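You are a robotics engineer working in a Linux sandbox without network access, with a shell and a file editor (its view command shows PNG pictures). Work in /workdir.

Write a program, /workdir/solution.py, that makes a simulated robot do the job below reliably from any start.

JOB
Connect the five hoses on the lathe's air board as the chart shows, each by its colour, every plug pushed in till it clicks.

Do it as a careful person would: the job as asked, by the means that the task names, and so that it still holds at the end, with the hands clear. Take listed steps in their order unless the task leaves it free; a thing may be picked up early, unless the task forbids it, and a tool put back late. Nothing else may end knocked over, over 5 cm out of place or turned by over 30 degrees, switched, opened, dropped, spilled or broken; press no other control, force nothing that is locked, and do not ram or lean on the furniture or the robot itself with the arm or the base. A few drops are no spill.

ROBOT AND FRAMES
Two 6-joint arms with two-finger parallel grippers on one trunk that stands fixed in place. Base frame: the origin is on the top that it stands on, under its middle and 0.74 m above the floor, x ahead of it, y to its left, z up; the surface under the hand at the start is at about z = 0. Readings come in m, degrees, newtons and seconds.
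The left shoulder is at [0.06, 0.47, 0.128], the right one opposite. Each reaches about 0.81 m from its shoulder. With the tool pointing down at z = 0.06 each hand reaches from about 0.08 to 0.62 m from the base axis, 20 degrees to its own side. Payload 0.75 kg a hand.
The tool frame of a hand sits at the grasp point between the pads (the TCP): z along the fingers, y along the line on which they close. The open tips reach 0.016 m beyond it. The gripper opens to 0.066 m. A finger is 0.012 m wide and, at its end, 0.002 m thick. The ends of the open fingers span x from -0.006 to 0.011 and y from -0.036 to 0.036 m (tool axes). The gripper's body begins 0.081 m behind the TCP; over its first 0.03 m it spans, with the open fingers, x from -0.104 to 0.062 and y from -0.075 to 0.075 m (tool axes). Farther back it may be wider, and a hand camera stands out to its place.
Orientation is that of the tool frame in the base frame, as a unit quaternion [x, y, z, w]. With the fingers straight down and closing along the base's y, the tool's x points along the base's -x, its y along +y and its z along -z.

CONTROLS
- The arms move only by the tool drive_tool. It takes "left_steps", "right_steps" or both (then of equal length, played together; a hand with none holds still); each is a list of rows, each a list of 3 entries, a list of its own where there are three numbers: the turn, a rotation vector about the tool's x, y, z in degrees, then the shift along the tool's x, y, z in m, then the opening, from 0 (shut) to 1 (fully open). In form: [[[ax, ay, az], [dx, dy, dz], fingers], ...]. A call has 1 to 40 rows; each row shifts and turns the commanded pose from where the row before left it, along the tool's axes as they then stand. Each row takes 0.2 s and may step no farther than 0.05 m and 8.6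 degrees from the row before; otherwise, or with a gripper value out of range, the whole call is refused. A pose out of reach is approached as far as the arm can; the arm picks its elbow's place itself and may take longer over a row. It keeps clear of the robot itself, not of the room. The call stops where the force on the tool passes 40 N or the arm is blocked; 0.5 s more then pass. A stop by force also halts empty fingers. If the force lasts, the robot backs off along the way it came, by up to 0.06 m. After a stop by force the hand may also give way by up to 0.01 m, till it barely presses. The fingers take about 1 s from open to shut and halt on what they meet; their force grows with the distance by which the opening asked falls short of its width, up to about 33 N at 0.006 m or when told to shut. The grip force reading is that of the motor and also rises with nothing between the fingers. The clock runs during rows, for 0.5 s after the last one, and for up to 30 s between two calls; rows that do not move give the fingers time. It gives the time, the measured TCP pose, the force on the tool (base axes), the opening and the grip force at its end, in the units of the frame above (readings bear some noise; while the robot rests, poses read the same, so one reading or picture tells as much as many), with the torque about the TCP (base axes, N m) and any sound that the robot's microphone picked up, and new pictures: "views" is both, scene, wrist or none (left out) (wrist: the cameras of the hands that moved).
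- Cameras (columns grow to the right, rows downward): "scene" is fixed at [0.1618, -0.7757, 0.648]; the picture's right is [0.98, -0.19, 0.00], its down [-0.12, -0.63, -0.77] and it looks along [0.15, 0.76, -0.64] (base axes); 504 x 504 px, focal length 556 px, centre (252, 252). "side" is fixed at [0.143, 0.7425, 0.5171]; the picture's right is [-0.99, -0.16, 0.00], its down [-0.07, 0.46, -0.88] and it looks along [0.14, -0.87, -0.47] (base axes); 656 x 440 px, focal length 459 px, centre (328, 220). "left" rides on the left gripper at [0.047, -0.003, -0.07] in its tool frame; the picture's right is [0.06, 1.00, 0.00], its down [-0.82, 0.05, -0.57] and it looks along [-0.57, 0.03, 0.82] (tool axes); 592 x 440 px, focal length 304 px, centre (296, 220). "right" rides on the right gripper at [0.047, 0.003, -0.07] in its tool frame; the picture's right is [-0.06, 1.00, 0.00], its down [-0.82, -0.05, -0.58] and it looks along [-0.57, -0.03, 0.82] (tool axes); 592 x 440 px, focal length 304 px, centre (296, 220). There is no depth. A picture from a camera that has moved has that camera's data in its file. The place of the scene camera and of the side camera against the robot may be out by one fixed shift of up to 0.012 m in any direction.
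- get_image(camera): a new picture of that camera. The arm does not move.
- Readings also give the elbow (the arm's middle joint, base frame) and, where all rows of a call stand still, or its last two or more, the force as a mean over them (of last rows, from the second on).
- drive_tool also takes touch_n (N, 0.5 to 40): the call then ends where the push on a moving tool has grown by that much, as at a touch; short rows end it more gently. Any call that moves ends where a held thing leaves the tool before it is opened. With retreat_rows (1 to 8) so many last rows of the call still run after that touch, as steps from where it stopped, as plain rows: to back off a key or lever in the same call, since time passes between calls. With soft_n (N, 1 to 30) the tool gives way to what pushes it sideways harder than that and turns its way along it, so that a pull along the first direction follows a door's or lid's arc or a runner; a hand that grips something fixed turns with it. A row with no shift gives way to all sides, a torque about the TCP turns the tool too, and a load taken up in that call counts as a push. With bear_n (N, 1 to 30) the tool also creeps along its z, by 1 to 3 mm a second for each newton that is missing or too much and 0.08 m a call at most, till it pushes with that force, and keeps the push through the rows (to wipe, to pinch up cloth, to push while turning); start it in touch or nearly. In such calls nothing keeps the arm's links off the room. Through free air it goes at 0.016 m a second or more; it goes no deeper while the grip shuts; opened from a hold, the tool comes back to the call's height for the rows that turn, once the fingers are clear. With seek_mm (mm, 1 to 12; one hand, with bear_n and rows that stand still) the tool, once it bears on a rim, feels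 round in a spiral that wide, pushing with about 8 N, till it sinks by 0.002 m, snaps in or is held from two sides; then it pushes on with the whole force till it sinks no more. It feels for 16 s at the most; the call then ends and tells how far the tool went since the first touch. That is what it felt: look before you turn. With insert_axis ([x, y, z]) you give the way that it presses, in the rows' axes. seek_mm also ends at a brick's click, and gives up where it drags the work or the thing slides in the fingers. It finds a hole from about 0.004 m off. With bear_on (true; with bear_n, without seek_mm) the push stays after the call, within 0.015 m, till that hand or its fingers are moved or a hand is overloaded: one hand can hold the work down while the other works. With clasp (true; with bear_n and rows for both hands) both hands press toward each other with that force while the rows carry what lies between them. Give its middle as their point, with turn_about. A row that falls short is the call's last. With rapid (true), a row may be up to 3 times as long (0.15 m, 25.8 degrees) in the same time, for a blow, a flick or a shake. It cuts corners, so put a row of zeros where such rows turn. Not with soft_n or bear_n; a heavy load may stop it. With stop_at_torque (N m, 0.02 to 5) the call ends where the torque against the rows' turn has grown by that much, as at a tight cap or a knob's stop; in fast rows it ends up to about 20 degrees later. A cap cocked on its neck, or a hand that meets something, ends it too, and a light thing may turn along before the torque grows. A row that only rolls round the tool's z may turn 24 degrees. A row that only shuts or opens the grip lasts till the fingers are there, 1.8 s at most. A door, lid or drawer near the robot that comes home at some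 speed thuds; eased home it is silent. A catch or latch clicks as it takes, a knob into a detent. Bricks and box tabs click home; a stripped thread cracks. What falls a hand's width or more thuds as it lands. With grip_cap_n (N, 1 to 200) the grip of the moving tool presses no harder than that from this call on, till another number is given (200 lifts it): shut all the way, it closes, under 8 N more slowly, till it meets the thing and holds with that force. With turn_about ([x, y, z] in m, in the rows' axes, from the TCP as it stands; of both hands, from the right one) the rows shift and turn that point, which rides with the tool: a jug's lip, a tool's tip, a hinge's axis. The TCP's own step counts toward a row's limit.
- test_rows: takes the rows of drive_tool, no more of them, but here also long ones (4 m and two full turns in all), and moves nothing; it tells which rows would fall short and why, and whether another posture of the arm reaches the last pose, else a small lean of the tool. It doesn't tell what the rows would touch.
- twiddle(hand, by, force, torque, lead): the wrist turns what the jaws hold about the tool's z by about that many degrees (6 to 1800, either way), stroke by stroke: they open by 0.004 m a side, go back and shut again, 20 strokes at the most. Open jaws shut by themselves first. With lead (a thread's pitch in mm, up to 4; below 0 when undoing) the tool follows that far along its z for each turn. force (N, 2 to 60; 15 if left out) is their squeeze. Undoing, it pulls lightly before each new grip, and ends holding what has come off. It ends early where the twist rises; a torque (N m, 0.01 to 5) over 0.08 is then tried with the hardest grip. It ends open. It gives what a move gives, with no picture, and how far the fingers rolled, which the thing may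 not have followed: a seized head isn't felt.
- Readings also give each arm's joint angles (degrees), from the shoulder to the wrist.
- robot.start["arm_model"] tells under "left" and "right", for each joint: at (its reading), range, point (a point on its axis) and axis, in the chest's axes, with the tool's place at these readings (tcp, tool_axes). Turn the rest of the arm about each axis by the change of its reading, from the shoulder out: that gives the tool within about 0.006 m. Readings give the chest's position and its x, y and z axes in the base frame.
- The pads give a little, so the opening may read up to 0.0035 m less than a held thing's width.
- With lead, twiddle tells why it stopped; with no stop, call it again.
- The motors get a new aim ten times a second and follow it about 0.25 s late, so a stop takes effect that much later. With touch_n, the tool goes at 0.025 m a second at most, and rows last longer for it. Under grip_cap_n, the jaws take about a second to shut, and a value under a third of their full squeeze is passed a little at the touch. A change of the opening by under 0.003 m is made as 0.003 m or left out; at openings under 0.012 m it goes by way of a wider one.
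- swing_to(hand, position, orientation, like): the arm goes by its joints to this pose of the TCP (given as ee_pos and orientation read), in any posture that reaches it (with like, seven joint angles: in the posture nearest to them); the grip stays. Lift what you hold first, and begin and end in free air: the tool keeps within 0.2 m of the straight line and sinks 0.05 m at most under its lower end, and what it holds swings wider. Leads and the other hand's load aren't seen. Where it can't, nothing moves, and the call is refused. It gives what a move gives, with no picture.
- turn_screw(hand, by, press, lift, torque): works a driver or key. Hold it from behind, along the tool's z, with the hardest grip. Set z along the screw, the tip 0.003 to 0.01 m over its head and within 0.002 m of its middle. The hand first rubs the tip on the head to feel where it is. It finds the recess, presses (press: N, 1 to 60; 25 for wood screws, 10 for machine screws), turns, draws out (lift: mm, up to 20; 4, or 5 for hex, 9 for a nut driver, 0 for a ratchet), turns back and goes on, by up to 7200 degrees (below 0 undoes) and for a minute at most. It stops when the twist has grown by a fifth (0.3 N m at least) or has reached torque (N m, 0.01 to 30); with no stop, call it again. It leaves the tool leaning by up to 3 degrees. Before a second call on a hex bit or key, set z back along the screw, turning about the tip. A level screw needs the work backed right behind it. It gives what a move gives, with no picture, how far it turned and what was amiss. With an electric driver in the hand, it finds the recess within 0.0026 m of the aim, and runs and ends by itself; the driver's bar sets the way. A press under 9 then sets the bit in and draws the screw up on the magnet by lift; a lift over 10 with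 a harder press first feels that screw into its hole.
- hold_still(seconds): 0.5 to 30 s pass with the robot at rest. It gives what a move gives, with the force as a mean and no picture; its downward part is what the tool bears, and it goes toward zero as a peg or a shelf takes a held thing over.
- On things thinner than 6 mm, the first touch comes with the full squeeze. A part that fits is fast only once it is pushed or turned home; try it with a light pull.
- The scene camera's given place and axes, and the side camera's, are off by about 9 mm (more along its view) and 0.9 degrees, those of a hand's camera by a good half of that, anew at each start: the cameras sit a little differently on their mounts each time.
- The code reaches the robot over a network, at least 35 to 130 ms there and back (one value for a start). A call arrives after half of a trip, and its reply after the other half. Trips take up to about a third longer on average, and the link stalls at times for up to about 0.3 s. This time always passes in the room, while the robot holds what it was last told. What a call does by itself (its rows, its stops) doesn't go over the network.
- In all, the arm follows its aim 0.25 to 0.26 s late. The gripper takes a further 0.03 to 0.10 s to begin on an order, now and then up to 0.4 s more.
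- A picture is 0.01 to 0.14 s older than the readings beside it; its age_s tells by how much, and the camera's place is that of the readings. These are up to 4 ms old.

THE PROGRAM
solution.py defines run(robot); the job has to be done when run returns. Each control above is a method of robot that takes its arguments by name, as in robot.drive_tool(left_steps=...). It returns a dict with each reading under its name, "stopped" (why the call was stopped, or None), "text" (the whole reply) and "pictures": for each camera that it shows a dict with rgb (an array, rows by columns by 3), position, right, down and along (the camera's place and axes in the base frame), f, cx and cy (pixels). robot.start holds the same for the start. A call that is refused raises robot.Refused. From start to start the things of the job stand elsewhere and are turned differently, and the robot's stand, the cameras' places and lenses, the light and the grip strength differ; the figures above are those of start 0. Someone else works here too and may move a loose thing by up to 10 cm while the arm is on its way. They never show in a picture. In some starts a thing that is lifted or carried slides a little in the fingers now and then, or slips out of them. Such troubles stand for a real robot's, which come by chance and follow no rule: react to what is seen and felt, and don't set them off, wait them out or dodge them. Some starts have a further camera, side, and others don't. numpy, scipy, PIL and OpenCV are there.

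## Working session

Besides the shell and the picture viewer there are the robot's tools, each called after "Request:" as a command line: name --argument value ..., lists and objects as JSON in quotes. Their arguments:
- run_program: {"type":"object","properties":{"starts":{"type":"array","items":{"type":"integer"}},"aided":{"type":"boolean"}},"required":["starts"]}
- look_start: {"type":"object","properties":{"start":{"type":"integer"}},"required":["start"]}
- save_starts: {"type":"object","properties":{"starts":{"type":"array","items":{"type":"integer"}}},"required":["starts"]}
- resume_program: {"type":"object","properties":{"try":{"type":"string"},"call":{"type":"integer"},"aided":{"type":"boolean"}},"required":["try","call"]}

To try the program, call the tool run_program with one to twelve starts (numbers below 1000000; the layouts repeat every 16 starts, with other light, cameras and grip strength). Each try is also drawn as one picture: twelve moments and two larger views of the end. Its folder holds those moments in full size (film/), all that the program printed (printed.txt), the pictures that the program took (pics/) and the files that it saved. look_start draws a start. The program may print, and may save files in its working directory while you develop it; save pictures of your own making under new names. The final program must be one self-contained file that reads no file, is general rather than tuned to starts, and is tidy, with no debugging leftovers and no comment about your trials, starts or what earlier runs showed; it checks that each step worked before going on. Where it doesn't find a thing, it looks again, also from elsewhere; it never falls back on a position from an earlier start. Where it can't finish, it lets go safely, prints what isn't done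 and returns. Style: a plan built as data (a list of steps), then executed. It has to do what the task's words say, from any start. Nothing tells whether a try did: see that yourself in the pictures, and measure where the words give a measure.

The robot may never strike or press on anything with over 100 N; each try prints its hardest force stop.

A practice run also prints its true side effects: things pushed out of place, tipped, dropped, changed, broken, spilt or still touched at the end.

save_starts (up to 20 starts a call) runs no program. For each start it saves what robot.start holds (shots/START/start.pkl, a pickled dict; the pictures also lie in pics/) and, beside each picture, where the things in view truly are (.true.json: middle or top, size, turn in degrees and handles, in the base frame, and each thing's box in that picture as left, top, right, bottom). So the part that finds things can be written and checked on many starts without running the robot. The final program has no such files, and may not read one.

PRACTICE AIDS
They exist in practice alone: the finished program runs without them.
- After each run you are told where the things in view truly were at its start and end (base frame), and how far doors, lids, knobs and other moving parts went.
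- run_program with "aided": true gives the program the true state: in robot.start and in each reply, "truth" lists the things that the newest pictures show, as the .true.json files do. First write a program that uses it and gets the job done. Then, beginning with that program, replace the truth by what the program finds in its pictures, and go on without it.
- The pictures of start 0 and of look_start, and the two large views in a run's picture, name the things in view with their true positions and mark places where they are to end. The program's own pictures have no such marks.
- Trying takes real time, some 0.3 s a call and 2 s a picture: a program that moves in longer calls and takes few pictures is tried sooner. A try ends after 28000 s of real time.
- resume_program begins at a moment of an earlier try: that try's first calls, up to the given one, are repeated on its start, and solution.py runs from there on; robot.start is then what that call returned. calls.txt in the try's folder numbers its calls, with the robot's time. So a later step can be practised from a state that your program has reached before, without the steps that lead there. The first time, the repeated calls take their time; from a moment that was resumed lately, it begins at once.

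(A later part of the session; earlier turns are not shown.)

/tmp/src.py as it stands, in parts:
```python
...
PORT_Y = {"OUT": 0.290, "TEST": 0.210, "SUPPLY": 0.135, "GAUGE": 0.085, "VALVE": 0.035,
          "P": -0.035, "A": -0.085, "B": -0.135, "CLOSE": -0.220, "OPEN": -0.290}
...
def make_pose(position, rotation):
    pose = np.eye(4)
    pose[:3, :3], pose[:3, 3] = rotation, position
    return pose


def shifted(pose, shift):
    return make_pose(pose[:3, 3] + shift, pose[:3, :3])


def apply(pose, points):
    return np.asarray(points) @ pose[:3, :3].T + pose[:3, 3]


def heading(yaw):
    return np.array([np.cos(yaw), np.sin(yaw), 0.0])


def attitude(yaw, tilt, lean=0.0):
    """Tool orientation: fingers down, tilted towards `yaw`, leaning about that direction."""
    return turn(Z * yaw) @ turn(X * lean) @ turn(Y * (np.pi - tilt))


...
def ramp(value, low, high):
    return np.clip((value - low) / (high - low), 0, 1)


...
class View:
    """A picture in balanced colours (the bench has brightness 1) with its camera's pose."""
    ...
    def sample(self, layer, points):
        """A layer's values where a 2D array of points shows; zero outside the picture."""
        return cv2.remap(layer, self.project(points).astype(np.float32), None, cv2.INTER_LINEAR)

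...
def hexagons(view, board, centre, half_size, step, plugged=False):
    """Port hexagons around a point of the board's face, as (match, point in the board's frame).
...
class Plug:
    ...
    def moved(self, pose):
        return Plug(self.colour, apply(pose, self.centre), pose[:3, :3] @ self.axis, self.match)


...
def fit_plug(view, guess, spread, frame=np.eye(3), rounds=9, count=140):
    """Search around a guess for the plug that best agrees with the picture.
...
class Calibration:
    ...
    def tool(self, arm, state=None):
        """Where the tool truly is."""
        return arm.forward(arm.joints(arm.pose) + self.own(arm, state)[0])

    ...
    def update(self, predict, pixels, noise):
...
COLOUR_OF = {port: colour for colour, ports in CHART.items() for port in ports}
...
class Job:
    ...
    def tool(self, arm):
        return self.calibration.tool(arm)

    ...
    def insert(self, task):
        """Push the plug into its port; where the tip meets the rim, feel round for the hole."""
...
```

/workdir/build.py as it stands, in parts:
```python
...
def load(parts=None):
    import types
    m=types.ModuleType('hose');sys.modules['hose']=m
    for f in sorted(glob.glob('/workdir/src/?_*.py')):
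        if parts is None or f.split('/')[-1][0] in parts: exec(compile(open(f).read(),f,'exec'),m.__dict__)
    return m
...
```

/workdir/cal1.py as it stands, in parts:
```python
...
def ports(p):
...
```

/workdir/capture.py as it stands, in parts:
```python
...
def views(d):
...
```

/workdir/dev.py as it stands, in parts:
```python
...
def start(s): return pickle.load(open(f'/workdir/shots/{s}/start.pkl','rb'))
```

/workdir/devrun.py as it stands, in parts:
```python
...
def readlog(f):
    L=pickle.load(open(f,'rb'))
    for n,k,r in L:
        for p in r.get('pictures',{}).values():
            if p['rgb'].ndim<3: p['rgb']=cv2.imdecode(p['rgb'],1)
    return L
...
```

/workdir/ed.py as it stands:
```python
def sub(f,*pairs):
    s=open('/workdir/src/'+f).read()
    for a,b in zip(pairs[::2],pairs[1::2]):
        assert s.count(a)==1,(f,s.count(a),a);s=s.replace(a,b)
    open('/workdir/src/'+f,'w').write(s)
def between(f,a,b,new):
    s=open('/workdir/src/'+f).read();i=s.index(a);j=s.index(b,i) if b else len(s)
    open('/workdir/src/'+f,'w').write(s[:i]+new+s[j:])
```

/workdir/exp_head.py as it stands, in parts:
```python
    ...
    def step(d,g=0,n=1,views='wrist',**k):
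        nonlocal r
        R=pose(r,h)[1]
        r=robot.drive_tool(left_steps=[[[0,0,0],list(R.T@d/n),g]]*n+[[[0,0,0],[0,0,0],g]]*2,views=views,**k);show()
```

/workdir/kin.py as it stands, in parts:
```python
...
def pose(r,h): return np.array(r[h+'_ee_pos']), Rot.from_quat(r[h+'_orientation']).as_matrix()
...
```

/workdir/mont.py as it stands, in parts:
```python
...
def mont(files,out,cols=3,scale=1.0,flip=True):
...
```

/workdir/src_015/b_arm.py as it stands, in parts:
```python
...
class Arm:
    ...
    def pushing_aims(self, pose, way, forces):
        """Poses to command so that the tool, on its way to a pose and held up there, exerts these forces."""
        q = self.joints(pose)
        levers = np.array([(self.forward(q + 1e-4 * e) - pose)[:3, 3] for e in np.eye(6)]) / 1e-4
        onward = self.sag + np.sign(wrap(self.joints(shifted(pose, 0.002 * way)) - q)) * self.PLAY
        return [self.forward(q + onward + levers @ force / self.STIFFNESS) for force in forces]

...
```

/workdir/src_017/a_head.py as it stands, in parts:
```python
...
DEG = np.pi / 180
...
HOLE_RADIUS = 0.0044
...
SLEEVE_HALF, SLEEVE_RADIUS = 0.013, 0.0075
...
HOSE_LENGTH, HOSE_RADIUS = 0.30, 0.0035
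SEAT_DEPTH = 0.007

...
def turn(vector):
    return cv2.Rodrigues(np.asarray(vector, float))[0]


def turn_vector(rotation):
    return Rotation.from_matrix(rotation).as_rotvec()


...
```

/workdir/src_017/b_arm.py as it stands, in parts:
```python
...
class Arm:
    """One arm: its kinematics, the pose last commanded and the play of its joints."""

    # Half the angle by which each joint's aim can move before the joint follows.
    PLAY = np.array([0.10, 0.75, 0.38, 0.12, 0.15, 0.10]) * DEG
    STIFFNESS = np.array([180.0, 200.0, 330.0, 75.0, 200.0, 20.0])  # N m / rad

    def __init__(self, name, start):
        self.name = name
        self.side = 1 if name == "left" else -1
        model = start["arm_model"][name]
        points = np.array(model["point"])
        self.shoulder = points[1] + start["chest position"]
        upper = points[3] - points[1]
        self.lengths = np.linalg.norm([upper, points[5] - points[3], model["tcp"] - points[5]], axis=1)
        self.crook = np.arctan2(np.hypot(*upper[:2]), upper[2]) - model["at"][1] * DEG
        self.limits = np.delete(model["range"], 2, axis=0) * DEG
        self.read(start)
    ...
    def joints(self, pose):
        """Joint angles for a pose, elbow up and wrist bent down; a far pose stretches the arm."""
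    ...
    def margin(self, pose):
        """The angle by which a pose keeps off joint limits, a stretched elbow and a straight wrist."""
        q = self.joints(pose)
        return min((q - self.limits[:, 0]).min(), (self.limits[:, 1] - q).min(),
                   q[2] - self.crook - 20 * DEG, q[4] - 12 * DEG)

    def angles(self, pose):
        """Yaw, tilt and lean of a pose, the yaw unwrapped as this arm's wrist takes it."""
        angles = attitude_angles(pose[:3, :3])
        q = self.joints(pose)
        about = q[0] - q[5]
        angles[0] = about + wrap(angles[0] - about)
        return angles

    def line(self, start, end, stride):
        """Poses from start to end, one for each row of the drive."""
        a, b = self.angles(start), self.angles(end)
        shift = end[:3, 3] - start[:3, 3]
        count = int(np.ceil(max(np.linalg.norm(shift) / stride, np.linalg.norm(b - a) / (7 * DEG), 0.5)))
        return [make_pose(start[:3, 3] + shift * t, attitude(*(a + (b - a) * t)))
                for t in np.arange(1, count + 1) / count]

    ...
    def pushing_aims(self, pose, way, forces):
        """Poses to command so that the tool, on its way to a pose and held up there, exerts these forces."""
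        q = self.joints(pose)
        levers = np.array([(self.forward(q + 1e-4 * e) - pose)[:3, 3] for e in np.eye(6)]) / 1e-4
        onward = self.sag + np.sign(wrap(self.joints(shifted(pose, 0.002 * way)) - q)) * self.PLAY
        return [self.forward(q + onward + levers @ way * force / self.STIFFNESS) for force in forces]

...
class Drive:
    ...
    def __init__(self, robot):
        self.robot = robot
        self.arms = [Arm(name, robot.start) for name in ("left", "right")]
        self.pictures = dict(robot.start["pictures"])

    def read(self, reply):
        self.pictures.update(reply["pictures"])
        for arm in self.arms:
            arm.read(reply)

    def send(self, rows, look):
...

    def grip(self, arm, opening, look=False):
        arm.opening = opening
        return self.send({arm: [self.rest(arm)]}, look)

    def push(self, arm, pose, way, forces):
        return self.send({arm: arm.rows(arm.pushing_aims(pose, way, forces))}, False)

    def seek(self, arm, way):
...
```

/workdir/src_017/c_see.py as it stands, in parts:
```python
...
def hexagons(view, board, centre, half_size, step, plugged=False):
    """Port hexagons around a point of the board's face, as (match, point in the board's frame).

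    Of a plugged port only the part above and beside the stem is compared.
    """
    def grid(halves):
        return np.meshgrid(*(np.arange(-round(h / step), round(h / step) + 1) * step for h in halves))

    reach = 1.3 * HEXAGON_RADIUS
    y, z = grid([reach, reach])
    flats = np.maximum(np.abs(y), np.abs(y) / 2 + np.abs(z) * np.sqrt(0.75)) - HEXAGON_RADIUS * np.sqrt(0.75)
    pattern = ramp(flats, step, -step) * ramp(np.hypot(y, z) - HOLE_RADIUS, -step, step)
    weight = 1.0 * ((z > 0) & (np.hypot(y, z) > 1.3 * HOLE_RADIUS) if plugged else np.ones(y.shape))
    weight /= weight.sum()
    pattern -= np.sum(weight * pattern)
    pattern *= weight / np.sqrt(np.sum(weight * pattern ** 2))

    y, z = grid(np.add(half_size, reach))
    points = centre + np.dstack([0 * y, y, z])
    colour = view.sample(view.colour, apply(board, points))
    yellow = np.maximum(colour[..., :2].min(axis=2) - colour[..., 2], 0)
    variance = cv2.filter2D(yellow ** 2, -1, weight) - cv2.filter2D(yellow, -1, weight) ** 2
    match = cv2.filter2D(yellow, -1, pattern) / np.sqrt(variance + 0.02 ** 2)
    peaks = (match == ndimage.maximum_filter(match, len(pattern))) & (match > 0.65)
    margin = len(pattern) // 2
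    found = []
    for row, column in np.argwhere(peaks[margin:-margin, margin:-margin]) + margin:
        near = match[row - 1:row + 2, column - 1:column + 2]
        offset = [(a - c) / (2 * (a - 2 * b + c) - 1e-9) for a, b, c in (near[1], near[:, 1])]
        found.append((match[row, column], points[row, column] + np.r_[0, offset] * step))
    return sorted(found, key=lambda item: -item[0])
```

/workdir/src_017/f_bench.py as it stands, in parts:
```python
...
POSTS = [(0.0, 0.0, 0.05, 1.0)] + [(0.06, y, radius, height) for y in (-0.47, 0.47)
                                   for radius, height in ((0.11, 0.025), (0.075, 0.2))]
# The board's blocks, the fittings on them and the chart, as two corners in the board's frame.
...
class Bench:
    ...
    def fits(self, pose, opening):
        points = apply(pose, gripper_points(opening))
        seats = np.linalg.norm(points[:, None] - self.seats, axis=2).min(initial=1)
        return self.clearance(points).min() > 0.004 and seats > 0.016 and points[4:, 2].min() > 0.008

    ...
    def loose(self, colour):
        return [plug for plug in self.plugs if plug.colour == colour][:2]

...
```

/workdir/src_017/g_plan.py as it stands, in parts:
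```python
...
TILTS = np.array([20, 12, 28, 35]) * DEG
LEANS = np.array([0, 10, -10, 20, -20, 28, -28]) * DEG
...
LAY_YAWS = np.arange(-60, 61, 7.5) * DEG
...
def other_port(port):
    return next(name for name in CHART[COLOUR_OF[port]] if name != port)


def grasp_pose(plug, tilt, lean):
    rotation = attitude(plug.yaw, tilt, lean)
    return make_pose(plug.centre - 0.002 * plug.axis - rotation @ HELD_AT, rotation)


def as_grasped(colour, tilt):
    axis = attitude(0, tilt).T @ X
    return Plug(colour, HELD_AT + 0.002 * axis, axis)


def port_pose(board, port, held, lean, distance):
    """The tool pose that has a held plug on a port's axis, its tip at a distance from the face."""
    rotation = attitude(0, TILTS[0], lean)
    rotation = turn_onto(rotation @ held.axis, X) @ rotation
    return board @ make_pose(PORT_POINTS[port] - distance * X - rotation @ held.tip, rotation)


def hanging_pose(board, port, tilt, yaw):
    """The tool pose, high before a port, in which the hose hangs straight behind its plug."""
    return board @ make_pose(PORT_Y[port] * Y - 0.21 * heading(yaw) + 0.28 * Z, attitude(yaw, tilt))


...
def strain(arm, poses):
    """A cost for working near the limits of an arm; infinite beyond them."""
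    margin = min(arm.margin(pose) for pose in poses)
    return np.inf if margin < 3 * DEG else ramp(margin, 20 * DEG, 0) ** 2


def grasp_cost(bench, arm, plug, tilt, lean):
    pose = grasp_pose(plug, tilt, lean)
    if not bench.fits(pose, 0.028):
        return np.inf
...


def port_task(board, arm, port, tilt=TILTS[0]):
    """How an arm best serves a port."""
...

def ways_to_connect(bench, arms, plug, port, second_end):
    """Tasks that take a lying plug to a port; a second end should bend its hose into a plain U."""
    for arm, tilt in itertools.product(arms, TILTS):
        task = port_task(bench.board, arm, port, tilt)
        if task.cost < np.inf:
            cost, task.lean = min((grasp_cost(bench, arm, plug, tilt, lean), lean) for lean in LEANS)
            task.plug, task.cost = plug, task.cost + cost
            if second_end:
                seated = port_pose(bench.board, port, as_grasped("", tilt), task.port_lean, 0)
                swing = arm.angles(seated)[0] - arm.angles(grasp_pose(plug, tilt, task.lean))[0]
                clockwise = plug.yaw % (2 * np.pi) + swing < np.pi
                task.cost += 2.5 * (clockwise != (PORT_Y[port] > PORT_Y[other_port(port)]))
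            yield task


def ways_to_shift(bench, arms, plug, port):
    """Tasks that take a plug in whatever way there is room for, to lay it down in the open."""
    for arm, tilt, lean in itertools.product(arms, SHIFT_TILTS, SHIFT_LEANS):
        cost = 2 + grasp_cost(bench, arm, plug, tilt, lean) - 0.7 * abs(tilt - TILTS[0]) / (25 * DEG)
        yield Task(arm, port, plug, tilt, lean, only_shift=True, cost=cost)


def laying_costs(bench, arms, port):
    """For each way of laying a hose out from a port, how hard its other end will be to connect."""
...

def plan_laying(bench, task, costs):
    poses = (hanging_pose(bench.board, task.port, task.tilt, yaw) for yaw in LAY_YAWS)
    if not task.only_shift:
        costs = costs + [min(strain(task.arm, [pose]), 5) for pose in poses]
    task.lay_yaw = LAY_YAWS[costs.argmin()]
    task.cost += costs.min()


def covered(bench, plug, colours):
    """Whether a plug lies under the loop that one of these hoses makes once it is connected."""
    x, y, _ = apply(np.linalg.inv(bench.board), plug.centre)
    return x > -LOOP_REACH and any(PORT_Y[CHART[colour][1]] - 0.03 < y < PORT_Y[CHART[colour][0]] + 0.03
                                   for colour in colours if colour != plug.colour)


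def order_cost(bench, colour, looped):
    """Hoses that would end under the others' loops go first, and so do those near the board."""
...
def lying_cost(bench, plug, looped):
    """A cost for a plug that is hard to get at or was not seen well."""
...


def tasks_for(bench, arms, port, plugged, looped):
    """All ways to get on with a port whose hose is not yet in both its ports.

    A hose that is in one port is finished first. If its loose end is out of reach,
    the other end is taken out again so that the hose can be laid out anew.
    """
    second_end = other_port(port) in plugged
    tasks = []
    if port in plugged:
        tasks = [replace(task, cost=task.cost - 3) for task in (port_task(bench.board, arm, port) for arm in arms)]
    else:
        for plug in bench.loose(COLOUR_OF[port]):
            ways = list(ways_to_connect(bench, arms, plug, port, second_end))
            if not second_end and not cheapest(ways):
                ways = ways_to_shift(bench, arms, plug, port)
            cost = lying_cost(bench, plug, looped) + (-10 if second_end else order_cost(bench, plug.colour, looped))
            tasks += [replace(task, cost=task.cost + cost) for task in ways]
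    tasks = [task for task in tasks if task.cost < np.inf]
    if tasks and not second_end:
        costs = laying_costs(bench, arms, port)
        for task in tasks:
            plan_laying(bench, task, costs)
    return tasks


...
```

```bash
cd /workdir; grep -E "hang|laid|---|stopped|reach" runs/021_start2/o.txt | grep -v SETBACK | cut -c1-160 | grep -E "^(14[1-9]|1[5-9][0-9]|2)"; python3 - <<'E'
import glob,cv2,mont
F=sorted(glob.glob('/workdir/runs/021_start2/pics/*scene.png'));print(len(F))
ims=[cv2.imread(f) for f in F[-16:]]
mont.mont([ims[i] for i in (0,1,2,3,4,5,6,7)],'/workdir/v/t.png',4,0.72)
E
```

```text
142 --- 0.28 0.21 0 21.94
144 hang (135.0 -268.4 285.0) [(-14.0 -182.0 23.0 19.0)] 0.0136
146 laid (288.2 -345.9 62.4) [(-15.0 -233.0 8.0 90.0)] 0.0136
148 --- 0.32 0.21 1 14.91
150 hang (134.2 -271.6 324.0) [(38.0 -231.0 35.0 2.0)] 0.0136
152 laid (287.8 -346.8 62.8) [(-13.0 -228.0 8.0 90.0)] 0.0136
154 --- 0.36 0.21 0 7.79
156 hang (135.3 -269.9 363.2) [(22.0 -222.0 79.0 7.0)] 0.0136
158 laid (290.6 -346.9 60.5) [(-24.0 -257.0 8.0 90.0)] 0.0136
160 --- 0.36 0.21 1 7.79
162 hang (135.7 -270.5 362.8) [(-23.0 -209.0 96.0 18.0)] 0.0136
164 laid (289.3 -346.3 60.2) [(-29.0 -269.0 8.0 90.0)] 0.0136
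166 --- 0.34 0.25 0 8.91
168 hang (98.3 -253.6 343.1) [(-42.0 -241.0 66.0 12.0)] 0.0136
170 laid (288.8 -346.6 62.1) [(-36.0 -294.0 8.0 90.0)] 0.0136
172 --- 0.34 0.25 1 8.91
174 hang (98.7 -254.6 341.8) [(-47.0 -203.0 67.0 14.0)] 0.0136
176 laid (288.6 -344.7 61.5) [(-22.0 -244.0 8.0 90.0)] 0.0136
178 --- 0.32 0.21 0 14.91
180 hang (135.3 -268.4 323.5) [(24.0 -256.0 37.0 6.0)] 0.0136
182 laid (285.1 -344.7 61.8) [(7.0 -189.0 8.0 90.0)] 0.0136
184 --- 0.36 0.17 0 10.87
186 hang (170.1 -285.3 363.7) [(61.0 -248.0 77.0 5.0)] 0.0136
188 laid (286.5 -345.8 60.9) [(-19.0 -235.0 8.0 90.0)] 0.0136
16
```

View /workdir/v/t.png

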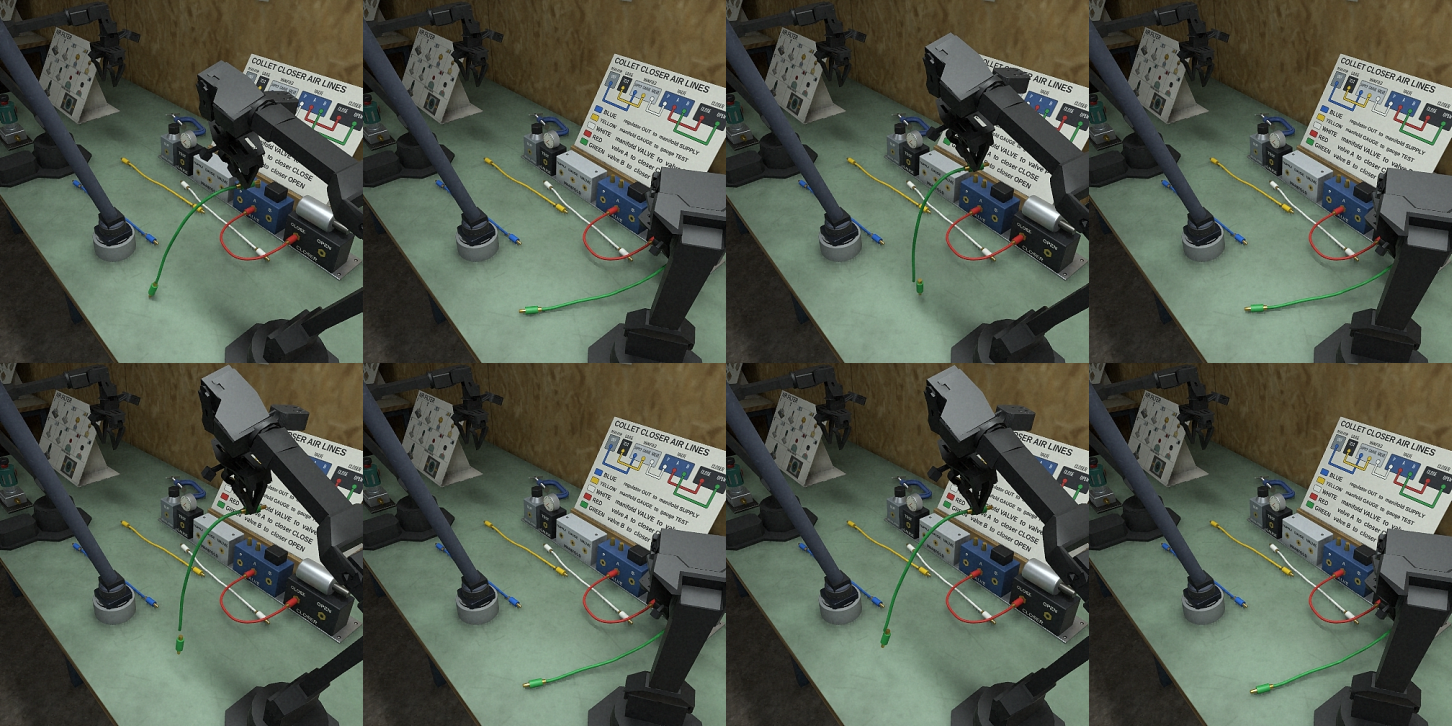

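```bash
cd /workdir && time python3 capture.py 017_start14 017_start0 017_start10 017_start2 2>&1 | tail -5; cat > t_port.py <<'E'
import capture,build,numpy as np,sys,pickle,os
from multiprocessing import Pool
np.set_printoptions(precision=1,suppress=True,linewidth=200)
f='/workdir/runs/portviews.pkl'
if not os.path.exists(f):
    pickle.dump([v for d in ('017_start14','017_start0','017_start10','017_start2') for v in capture.views(d) if v['kind']=='look_at_port'],open(f,'wb'))
V=pickle.load(open(f,'rb'));print(len(V),os.cpu_count())
H=build.load()
def true_depth(v):
    face=.33 if v['run'].endswith('start2') else .43
    P=[t['centre'] for t in v['truth'] if t['name']==H.COLOUR_OF[v['port']]+' hose plug' and abs(t['centre'][1]-H.PORT_Y[v['port']]+.06)<.008 and t['centre'][2]>.035]
    return (P[0][0]-face+.023)*1000 if P else None
if __name__=='__main__':
    import collections;print(collections.Counter(None if true_depth(v) is None else round(true_depth(v)) for v in V))
E
python3 t_port.py
```

```text
Still running in the background as job /tmp/bash_jobs.1000/0ab9da409bde (pid 4635).
```

```bash
cd /workdir && cat /tmp/bash_jobs.1000/0ab9da409bde/std*; cat >> t_port.py <<'E'
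def hexp(view,board,centre,inner,low,half=(.005,.005),step=.0004):
    import cv2
    from scipy import ndimage
    def grid(halves): return np.meshgrid(*(np.arange(-round(h/step),round(h/step)+1)*step for h in halves))
    reach=1.3*H.HEXAGON_RADIUS;y,z=grid([reach,reach])
    flats=np.maximum(np.abs(y),np.abs(y)/2+np.abs(z)*np.sqrt(.75))-H.HEXAGON_RADIUS*np.sqrt(.75)
    pattern=H.ramp(flats,step,-step)
    weight=1.0*((z>low)&(np.hypot(y,np.maximum(z,0))>inner));weight/=weight.sum()
    pattern-=np.sum(weight*pattern);pattern*=weight/np.sqrt(np.sum(weight*pattern**2))
    y,z=grid(np.add(half,reach));points=centre+np.dstack([0*y,y,z])
    colour=view.sample(view.colour,H.apply(board,points))
    yellow=np.maximum(colour[...,:2].min(axis=2)-colour[...,2],0)
    var=cv2.filter2D(yellow**2,-1,weight)-cv2.filter2D(yellow,-1,weight)**2
    match=cv2.filter2D(yellow,-1,pattern)/np.sqrt(var+.02**2);m=len(pattern)//2
    mm=match[m:-m,m:-m];r,c=np.unravel_index(mm.argmax(),mm.shape)
    return mm.max(),points[r+m,c+m]-centre
if __name__=='__main__':
    import collections;G=collections.defaultdict(list)
    for v in V:
        view=H.View(v['picture'],v['pose'],v['gain']);d=true_depth(v)
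        k='empty' if d is None else 'home' if d>=11.5 else 'out'
        for inner,low in((.0057,0),(.0075,0),(.008,-.003),(.0075,-.003)):
            m,o=hexp(view,v['board'],H.PORT_POINTS[v['port']],inner,low);G[(k,H.COLOUR_OF[v['port']],inner,low)].append([m*100,o[1]*1000,o[2]*1000])
    for k in sorted(G): a=np.array(G[k]);print(k,len(a),a.mean(0),a.std(0),'%.0f'%a[:,0].min())
E
python3 t_port.py
```

```text
real	13m15.291s
user	12m8.469s
sys	0m20.433s
017_start14 368
017_start0 149
017_start10 156
017_start2 519
128 2
Counter({12: 43, 7: 26, 8: 26, 9: 12, 13: 7, None: 6, 11: 4, 6: 2, 10: 2})
128 2
Counter({12: 43, 7: 26, 8: 26, 9: 12, 13: 7, None: 6, 11: 4, 6: 2, 10: 2})
('empty', 'green', 0.0057, 0) 3 [96.8  0.   0.5] [0.2 0.  0.2] 97
('empty', 'green', 0.0075, -0.003) 3 [95.2  0.1  0.5] [0.3 0.2 0.2] 95
('empty', 'green', 0.0075, 0) 3 [95.1  0.   0.5] [0.3 0.  0.2] 95
('empty', 'green', 0.008, -0.003) 3 [93.5  0.1  0.5] [0.3 0.2 0.2] 93
('empty', 'white', 0.0057, 0) 3 [96.9  0.   0.1] [0.4 0.  0.2] 96
('empty', 'white', 0.0075, -0.003) 3 [95.6  0.   0.1] [0.5 0.  0.2] 95
('empty', 'white', 0.0075, 0) 3 [95.4  0.   0.4] [0.6 0.  0. ] 95
('empty', 'white', 0.008, -0.003) 3 [94.3  0.   0.4] [0.7 0.  0. ] 93
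('home', 'blue', 0.0057, 0) 45 [45.1 -0.3 -0.2] [7.5 0.2 0.3] 32
('home', 'blue', 0.0075, -0.003) 45 [59.8 -0.2 -0.6] [6.5 0.2 0.4] 46
('home', 'blue', 0.0075, 0) 45 [61.7 -0.1 -0.7] [7.3 0.2 0.4] 48
('home', 'blue', 0.008, -0.003) 45 [66.1 -0.1 -0.9] [5.6 0.2 0.4] 55
('home', 'green', 0.0057, 0) 3 [82.9  0.1  1.6] [0.7 0.2 0. ] 82
('home', 'green', 0.0075, -0.003) 3 [89.7  0.   0.8] [2.  0.3 0. ] 87
('home', 'green', 0.0075, 0) 3 [90.1  0.1  0.8] [1.4 0.2 0. ] 88
('home', 'green', 0.008, -0.003) 3 [88.5  0.1  0.5] [2.2 0.2 0.2] 85
('home', 'yellow', 0.0057, 0) 2 [92.2 -0.2 -0.2] [0.7 0.2 0.2] 92
('home', 'yellow', 0.0075, -0.003) 2 [93.1 -0.2  0.4] [0.8 0.2 0. ] 92
('home', 'yellow', 0.0075, 0) 2 [93.1 -0.2  0.4] [0.8 0.2 0. ] 92
('home', 'yellow', 0.008, -0.003) 2 [92.2 -0.2  0.4] [0.6 0.2 0. ] 92
('out', 'blue', 0.0057, 0) 8 [94.7  0.1  0.3] [1.2 0.2 0.5] 93
('out', 'blue', 0.0075, -0.003) 8 [92.8  0.1  0.2] [1.  0.1 0.5] 91
('out', 'blue', 0.0075, 0) 8 [93.5  0.1  0.1] [0.5 0.1 0.5] 93
('out', 'blue', 0.008, -0.003) 8 [91.8  0.1  0.1] [0.5 0.1 0.5] 91
('out', 'green', 0.0057, 0) 10 [94.8 -0.2  0.4] [1.6 0.4 0.5] 92
('out', 'green', 0.0075, -0.003) 10 [93.4 -0.2  0.3] [1.8 0.4 0.3] 90
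('out', 'green', 0.0075, 0) 10 [93.4 -0.2  0.2] [1.7 0.4 0.4] 90
('out', 'green', 0.008, -0.003) 10 [91.5 -0.2  0.3] [2.3 0.4 0.3] 87
('out', 'red', 0.0057, 0) 16 [94.3  0.   0.1] [1.5 0.2 0.3] 92
('out', 'red', 0.0075, -0.003) 16 [92.4  0.1  0. ] [2.  0.2 0.3] 90
('out', 'red', 0.0075, 0) 16 [92.4  0.   0. ] [2.  0.2 0.3] 90
('out', 'red', 0.008, -0.003) 16 [90.4  0.   0. ] [2.5 0.2 0.3] 87
('out', 'white', 0.0057, 0) 26 [95.8 -0.   0. ] [1.3 0.2 0.3] 92
('out', 'white', 0.0075, -0.003) 26 [94.7 -0.  -0.1] [1.1 0.2 0.3] 92
('out', 'white', 0.0075, 0) 26 [94.8 -0.  -0.1] [1.1 0.2 0.3] 92
('out', 'white', 0.008, -0.003) 26 [93.3 -0.1 -0.1] [1.4 0.2 0.3] 90
('out', 'yellow', 0.0057, 0) 12 [95.2  0.1  0.4] [1.2 0.2 0.4] 93
('out', 'yellow', 0.0075, -0.003) 12 [93.4  0.1  0.3] [1.4 0.2 0.4] 91
('out', 'yellow', 0.0075, 0) 12 [93.3  0.1  0.3] [1.3 0.2 0.4] 91
('out', 'yellow', 0.008, -0.003) 12 [91.3  0.1  0.3] [1.8 0.2 0.4] 88
```

```bash
cd /workdir && cat > t_port2.py <<'E'
from t_port import *
import collections;G=collections.defaultdict(list);X=H.X;D=H.DEG
for v in V:
    view=H.View(v['picture'],v['pose'],v['gain']);d=true_depth(v);port=H.PORT_POINTS[v['port']];c=H.COLOUR_OF[v['port']]
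    m,o=hexp(view,v['board'],port,.008,-.003)
    board=v['board']@H.make_pose(port+o,np.eye(3))
    guess=H.Plug(c,(.009-H.TIP)*X,X).moved(board)
    plug=H.fit_plug(view,guess,np.array([.003,.0005,.0002,0,1*D,2*D]),guess.frame,rounds=12)
    e=(H.apply(np.linalg.inv(board),plug.centre)[0]+H.TIP)*1000
    op=H.hexagons(view,v['board'],port,(.005,.005),.0004)
    k='empty' if d is None else 'home' if d>=11.5 else 'out' if d<9.5 else 'mid'
    G[k,c].append([e,e-(d or 0),plug.match*100,100*op[0][0] if op else 0])
for k in sorted(G): a=np.array(G[k]);print(k,len(a),a.mean(0),a.std(0),a.min(0),a.max(0))
E
python3 t_port2.py
```

```text
128 2
('empty', 'green') 3 [ 8.7  8.7  7.3 95. ] [1.6 1.6 0.  0.2] [ 7.2  7.2  7.3 94.8] [10.8 10.8  7.4 95.2]
('empty', 'white') 3 [ 8.2  8.2  9.7 95.2] [1.9 1.9 1.1 0.4] [ 5.9  5.9  8.2 94.8] [10.5 10.5 10.5 95.7]
('home', 'blue') 45 [11.4 -0.7 61.5  0. ] [0.3 0.3 0.6 0. ] [10.7 -1.4 60.5  0. ] [12.  0. 63.  0.]
('home', 'green') 3 [11.6 -0.4 60.2  0. ] [0. 0. 1. 0.] [11.6 -0.4 58.9  0. ] [11.7 -0.3 61.   0. ]
('home', 'yellow') 2 [12.  -0.5 55.1  0. ] [0.8 0.3 2.5 0. ] [11.3 -0.7 52.5  0. ] [12.8 -0.2 57.6  0. ]
('mid', 'green') 2 [10.   0.  65.4  0. ] [0.1 0.1 1.8 0. ] [ 9.9 -0.1 63.6  0. ] [10.1  0.1 67.2  0. ]
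('mid', 'white') 2 [10.2 -0.8 54.6  0. ] [0.1 0.1 1.2 0. ] [10.1 -0.9 53.4  0. ] [10.3 -0.7 55.9  0. ]
('mid', 'yellow') 2 [ 9.5 -1.5 55.6  0. ] [0.1 0.1 0.2 0. ] [ 9.4 -1.6 55.4  0. ] [ 9.6 -1.4 55.7  0. ]
('out', 'blue') 8 [ 8.2  0.4 69.  16.3] [ 0.6  0.4  0.8 28.2] [ 7.2 -0.  67.4  0. ] [ 9.1  1.  69.8 65.3]
('out', 'green') 8 [ 8.  -0.3 67.4 41.6] [ 0.6  0.3  1.9 32.2] [ 7.2 -0.8 64.2  0. ] [ 8.9  0.3 69.4 67.5]
('out', 'red') 16 [ 7.9 -0.  68.4 69. ] [0.6 0.6 1.5 1.9] [ 6.9 -1.1 65.8 66.3] [ 8.9  1.  71.  72.3]
('out', 'white') 24 [ 7.7  0.2 62.  68.5] [0.7 0.5 6.9 1.4] [ 6.4 -1.1 49.9 66.2] [ 8.8  1.  72.  71.2]
('out', 'yellow') 10 [ 7.4 -0.  62.9  0. ] [0.4 0.5 1.3 0. ] [ 6.8 -0.8 60.1  0. ] [ 8.3  0.9 64.7  0. ]
```

```bash
cd /workdir && cat > /tmp/e1.py <<'E'
import sys;sys.path.insert(0,'/workdir')
from ed import sub,between
sub('a_head.py','SEAT_DEPTH = 0.007','SEAT_DEPTH = 0.012  # how deep the stem goes into a port')
sub('b_arm.py',
'''        """Poses to command so that the tool, on its way to a pose and held up there, exerts these forces."""''',
'''        """Poses to command so that the tool, going along `way` and held up at a pose, exerts these forces."""''',
'levers @ way * force / self.STIFFNESS','levers @ force / self.STIFFNESS',
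'''        self.pictures = dict(robot.start["pictures"])

    def read(self, reply):
        self.pictures.update(reply["pictures"])
''','''        self.pictures = dict(robot.start["pictures"])
        self.clicks = 0

    def read(self, reply):
        self.pictures.update(reply["pictures"])
        self.clicks += any(word in str(reply.get("heard")) for word in ("snap", "click"))
''',
'''    def grip(self, arm, opening, look=False):''','''    def reaches(self, arm, goals):
        """Whether an arm can pass through these goals without meeting a limit or the robot itself."""
        path = [arm.aim]
        for goal in goals:
            path += arm.line(path[-1], goal, 1.0)[::-4][::-1]
        steps = [np.linalg.inv(a) @ b for a, b in zip(path, path[1:])]
        rows = [[(turn_vector(step[:3, :3]) / DEG).tolist(), step[:3, 3].tolist(), 0.6] for step in steps]
        try:
            return "fall short" not in self.robot.test_rows(**{arm.name + "_steps": rows})["text"]
        except self.robot.Refused:
            return False

    def wait(self, seconds):
        self.read(self.robot.hold_still(seconds=seconds))

    def grip(self, arm, opening, look=False):''',
'''    def push(self, arm, pose, way, forces):
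''','''    def push(self, arm, pose, way, forces):
        """Exert these forces, one after the other, where the tool is held up at a pose."""
''')
sub('c_see.py',
'''    Of a plugged port only the part above and beside the stem is compared.''','''    Of a plugged port only the part above and beside the sleeve is compared.''',
'''    weight = 1.0 * ((z > 0) & (np.hypot(y, z) > 1.3 * HOLE_RADIUS) if plugged else np.ones(y.shape))
''','''    beside_sleeve = (z > -0.003) & (np.hypot(y, np.maximum(z, 0)) > SLEEVE_RADIUS + 0.0005)
    weight = 1.0 * beside_sleeve if plugged else np.ones(y.shape)
''',
'(match > 0.65)','(match > (0.45 if plugged else 0.65))')
sub('f_bench.py','((0.11, 0.025), (0.075, 0.2))','((0.11, 0.025), (0.085, 0.14), (0.06, 0.2))')
E
python3 /tmp/e1.py; python3 - <<'E'
# what happened at the failed grasp near the board (017_start2 calls 127-131): commanded against measured joints
import sys;sys.path.insert(0,'/workdir')
import build,devrun,numpy as np
from scipy.spatial.transform import Rotation as Ro
np.set_printoptions(precision=2,suppress=True,linewidth=200)
H=build.load('abc');L=devrun.readlog('/workdir/runs/017_start2/log.pkl');a=H.Arm('right',L[0][2]);aim=a.pose
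for i,(n,k,r) in enumerate(L[:132]):
    if n!='drive_tool': continue
    for t,s,_ in k.get('right_steps',[]): aim=aim@H.make_pose(s,H.turn(np.array(t)*H.DEG))
    a.read(r)
    if 'right_steps' in k and (r['stopped'] or any('out of reach' in x for x in r) or 'bear_n' in k): aim=a.pose
    if i>126: print(i,a.pose[:3,3]*1000,(aim-a.pose)[:3,3]*1000,a.joints(a.pose)/H.DEG,(a.joints(aim)-a.joints(a.pose))/H.DEG,r['right_force'],r['right_torque'])
E
```

```text
127 [ 182.3 -273.3  246.9] [0.3  0.45 3.84] [ 41.06  -9.78 103.51  21.54 111.91  46.63] [-0.12 -0.28 -0.56  0.24  0.27 -0.23] [-6.7, -4.7, -5.6] [0.13, -0.29, -0.15]
128 [284.2  86.9  84.8] [ 0.27  2.76 35.16] [ 77.22  54.86  33.61 -28.56  87.52  -7.44] [ 0.18 -3.42  0.24 -0.5  -0.47  0.08] [7.2, 29.0, 0.8] [-0.32, 0.03, -0.15]
129 [283.1  86.3  58.9] [ 1.14  3.53 31.76] [ 75.76  37.36  73.94 -33.45  46.15   5.52] [ 0.04 -2.96 -0.04 -0.4  -0.17  0.07] [4.3, 17.5, -2.2] [-0.31, 0.06, -0.18]
130 [281.   89.8  30.6] [-1.41  1.72  5.22] [ 76.2   40.58  73.73 -35.36  44.55   8.66] [ 0.19 -0.65  0.47 -0.59 -0.64  0.41] [0.6, -0.3, 4.3] [-0.31, 0.07, -0.19]
131 [279.4  90.   29.1] [0.19 1.52 6.72] [ 76.26  40.57  74.   -35.11  44.17   8.3 ] [ 0.14 -0.64  0.2  -0.84 -0.25  0.77] [-0.2, -1.0, 4.9] [-0.25, -0.04, -0.18]
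```

```bash
cd /workdir && cat > /tmp/e2.py <<'E'
import sys;sys.path.insert(0,'/workdir')
from ed import sub,between
sub('f_bench.py','((0.11, 0.025), (0.085, 0.14), (0.06, 0.2))','((0.11, 0.025), (0.075, 0.2))')
sub('b_arm.py',
'''    STIFFNESS = np.array([180.0, 200.0, 330.0, 75.0, 200.0, 20.0])  # N m / rad
''','''    STIFFNESS = np.array([180.0, 200.0, 330.0, 75.0, 200.0, 20.0])  # N m / rad
    # Points of the hand, and how far each has to stay from the middle of the arm's foot.
    HAND = np.array([[-0.082, 0, -0.119, 0.132], [0.016, 0, -0.135, 0.16],
                     [0, 0.032, -0.05, 0.152], [0, -0.032, -0.05, 0.152]])
''',
'''    def angles(self, pose):''','''    def foot_room(self, pose):
        """The distance by which a pose keeps the hand off the arm's own foot."""
        foot = np.r_[self.shoulder[:2], 0.03]
        return np.min(np.linalg.norm(apply(pose, self.HAND[:, :3]) - foot, axis=1) - self.HAND[:, 3])

    def angles(self, pose):''',
'        self.clicks = 0\n','        self.clicked = False  # whether a click was heard since this was last cleared\n',
'self.clicks += any(','self.clicked |= any(')

sub('g_plan.py',
'''def as_grasped(colour, tilt):''','''def hover_pose(bench, task):
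    """Where to look at a plug from before taking it: steeply from above, if there is room for that."""
    steep = shifted(grasp_pose(task.plug, task.tilt - 18 * DEG, task.lean), 0.085 * Z)
    if strain(task.arm, [steep]) < 0.5 and bench.fits(steep, 0.045):
        return steep
    plain = grasp_pose(task.plug, task.tilt, task.lean)
    return shifted(plain, -0.085 * plain[:3, 2])


def lifting_route(board, tool):
    """Up from the bench and clear of the board."""
    rise = max(0.02, 0.095 - tool[2, 3]) * Z
    return [shifted(tool, rise / 2), shifted(tool, rise + min(0, board[0, 3] - 0.1 - tool[0, 3]) * X)]


def as_grasped(colour, tilt):''',
'''in which the hose hangs straight behind its plug."""
    return board @ make_pose(PORT_Y[port] * Y - 0.21 * heading(yaw) + 0.28 * Z, attitude(yaw, tilt))
''','''in which the hose hangs free behind its plug."""
    return board @ make_pose(PORT_Y[port] * Y - 0.21 * heading(yaw) + 0.32 * Z, attitude(yaw, min(tilt, TILTS[0])))


def arrival_pose(board, task):
    return shifted(port_pose(board, task.port, as_grasped("", task.tilt), task.port_lean, 0.065), 0.04 * Z)


def outline(bench, task):
    """The poses that a task on a lying plug passes through."""
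    hover, grasp = hover_pose(bench, task), grasp_pose(task.plug, task.tilt, task.lean)
    poses = [shifted(hover, 0.06 * Z), hover, shifted(grasp, 0.028 * Z), shifted(grasp, -0.004 * Z)]
    if task.only_shift:
        return poses
    poses += lifting_route(bench.board, grasp)
    if task.lay_yaw is not None:
        poses.append(hanging_pose(bench.board, task.port, task.tilt, task.lay_yaw))
    return poses + [arrival_pose(bench.board, task)]
''',
'''    margin = min(arm.margin(pose) for pose in poses)
    return np.inf if margin < 3 * DEG else ramp(margin, 20 * DEG, 0) ** 2
''','''    margin, room = min(map(arm.margin, poses)), min(map(arm.foot_room, poses))
    if margin < 3 * DEG or room < -0.008:
        return np.inf
    return ramp(margin, 20 * DEG, 0) ** 2 + 3 * ramp(room, 0.025, -0.008) ** 2
''')
between('g_plan.py','def ways_to_connect','def ways_to_shift','''def ways_to_connect(bench, arms, plug, port, second_end):
    """Tasks that take a lying plug to a port; a second end should bend its hose into a plain U."""
    for arm, tilt in itertools.product(arms, TILTS):
        task = port_task(bench.board, arm, port, tilt)
        seated = port_pose(bench.board, port, as_grasped("", tilt), task.port_lean, 0)
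        for lean in LEANS if task.cost < np.inf else []:
            cost = task.cost + grasp_cost(bench, arm, plug, tilt, lean)
            if second_end and cost < np.inf:
                swing = arm.angles(seated)[0] - arm.angles(grasp_pose(plug, tilt, lean))[0]
                clockwise = plug.yaw % (2 * np.pi) + swing < np.pi
                cost += 2.5 * (clockwise != (PORT_Y[port] > PORT_Y[other_port(port)]))
            yield replace(task, plug=plug, lean=lean, cost=cost)


''')
between('g_plan.py','def plan_laying','def covered','''def plan_laying(bench, arms, port, tasks, history):
    """Give each task on a first end its way of laying the hose out, and add the cost of that."""
    costs = laying_costs(bench, arms, port)
    for old in history:
        if old.port == port and old.lay_yaw is not None:
            costs += 0.7 * (np.abs(LAY_YAWS - old.lay_yaw) < 10 * DEG)
    poses = [hanging_pose(bench.board, port, TILTS[0], yaw) for yaw in LAY_YAWS]
    strains = {arm: [min(strain(arm, [pose]), 5) for pose in poses] for arm in arms}
    for task in tasks:
        if task.only_shift:
            task.cost += costs.min()
        else:
            own = costs + strains[task.arm]
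            task.lay_yaw, task.cost = LAY_YAWS[own.argmin()], task.cost + own.min()


''')
between('g_plan.py','def tasks_for',None,'''def repeat_cost(task, old):
    """A cost for trying again what has been tried on the same hose."""
    if task.plug is None or old.plug is None:
        return 8 * (task.plug is old.plug)
    same_place = np.linalg.norm(task.plug.centre - old.plug.centre) < 0.02
    same_grasp = (task.arm, task.tilt, task.lean) == (old.arm, old.tilt, old.lean)
    return same_place * (4 + 2 * same_grasp) + (task.only_shift and old.only_shift)


def tasks_for(bench, arms, port, plugged, looped, history):
    """All ways to get on with a port whose hose is not yet in both its ports.

    A hose that is in one port is finished first. If its loose end cannot be taken,
    the other end is drawn out again so that the hose can be laid out anew.
    """
    second_end = other_port(port) in plugged
    tasks = []
    if port in plugged:
        tasks = [replace(task, cost=task.cost - 14) for task in (port_task(bench.board, arm, port) for arm in arms)]
    else:
        for plug in bench.loose(COLOUR_OF[port]):
            ways = list(ways_to_connect(bench, arms, plug, port, second_end))
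            if not second_end:
                ways += ways_to_shift(bench, arms, plug, port)
            cost = lying_cost(bench, plug, looped) + (-30 if second_end else order_cost(bench, plug.colour, looped))
            tasks += [replace(task, cost=task.cost + cost) for task in ways]
    tasks = [task for task in tasks if task.cost < np.inf]
    if tasks and not second_end:
        plan_laying(bench, arms, port, tasks, history)
    for task in tasks:
        task.cost += sum(repeat_cost(task, old) for old in history if old.colour == task.colour)
    return tasks


def ranked_tasks(bench, arms, plugged, history):
    """Everything that could be done next, the best first."""
    looped = {colour for colour, ports in CHART.items() if plugged.issuperset(ports)}
    return sorted((task for port in PORT_Y if COLOUR_OF[port] not in looped
                   for task in tasks_for(bench, arms, port, plugged, looped, history)), key=lambda task: task.cost)
''')
E
python3 /tmp/e2.py; cat t_plan.py | head -40
```

```text
import build,devrun,numpy as np,pickle,glob,json,time
H=build.load();D=H.DEG
for s in (2,7,8,10,13,14,15):
    st=pickle.load(open(f'shots/{s}/start.pkl','rb'));arms=[H.Arm(n,st) for n in('left','right')]
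    T={}
    for f in glob.glob(f'shots/{s}/pics/*.true.json'):
        j=json.load(open(f));j=j if isinstance(j,list) else j.get('things',j)
        for t in j: T[(t['name'],tuple(t['centre']))]=t
    face={2:.33,9:.38}.get(s,.43);b=H.Bench(H.make_pose([face,-.06,0],np.eye(3)),set())
    for c in H.CHART:
        P=[np.array(k[1]) for k in T if k[0]==c+' hose plug']
        if len(P)==2:
            for p,q in (P,P[::-1]): b.plugs.append(H.Plug(c,p,H.unit((p-q)*[1,1,0]),.7))
            b.hoses[c]=np.linspace(P[0],P[1],200)
    plugged=set();o=[];t0=time.time()
    while True:
        t=H.choose_task(b,arms,plugged,[])
        if t is None: break
        o.append('*'*t.only_shift+f'{t.arm.name[0]}{t.port}({t.plug.centre[0]:.2f},{t.plug.centre[1]:.2f})/{t.lean/D:.0f} lay{t.lay_yaw/D:.0f} c{t.cost:.1f}')
        plugged|=set(H.CHART[t.colour]);b.plugs=[p for p in b.plugs if p.colour!=t.colour];b.hoses[t.colour]=np.empty((0,3));b2=H.Bench(b.board,plugged);b.seats=b2.seats
    print(s,' | '.join(o),f'{time.time()-t0:.0f}s')
```

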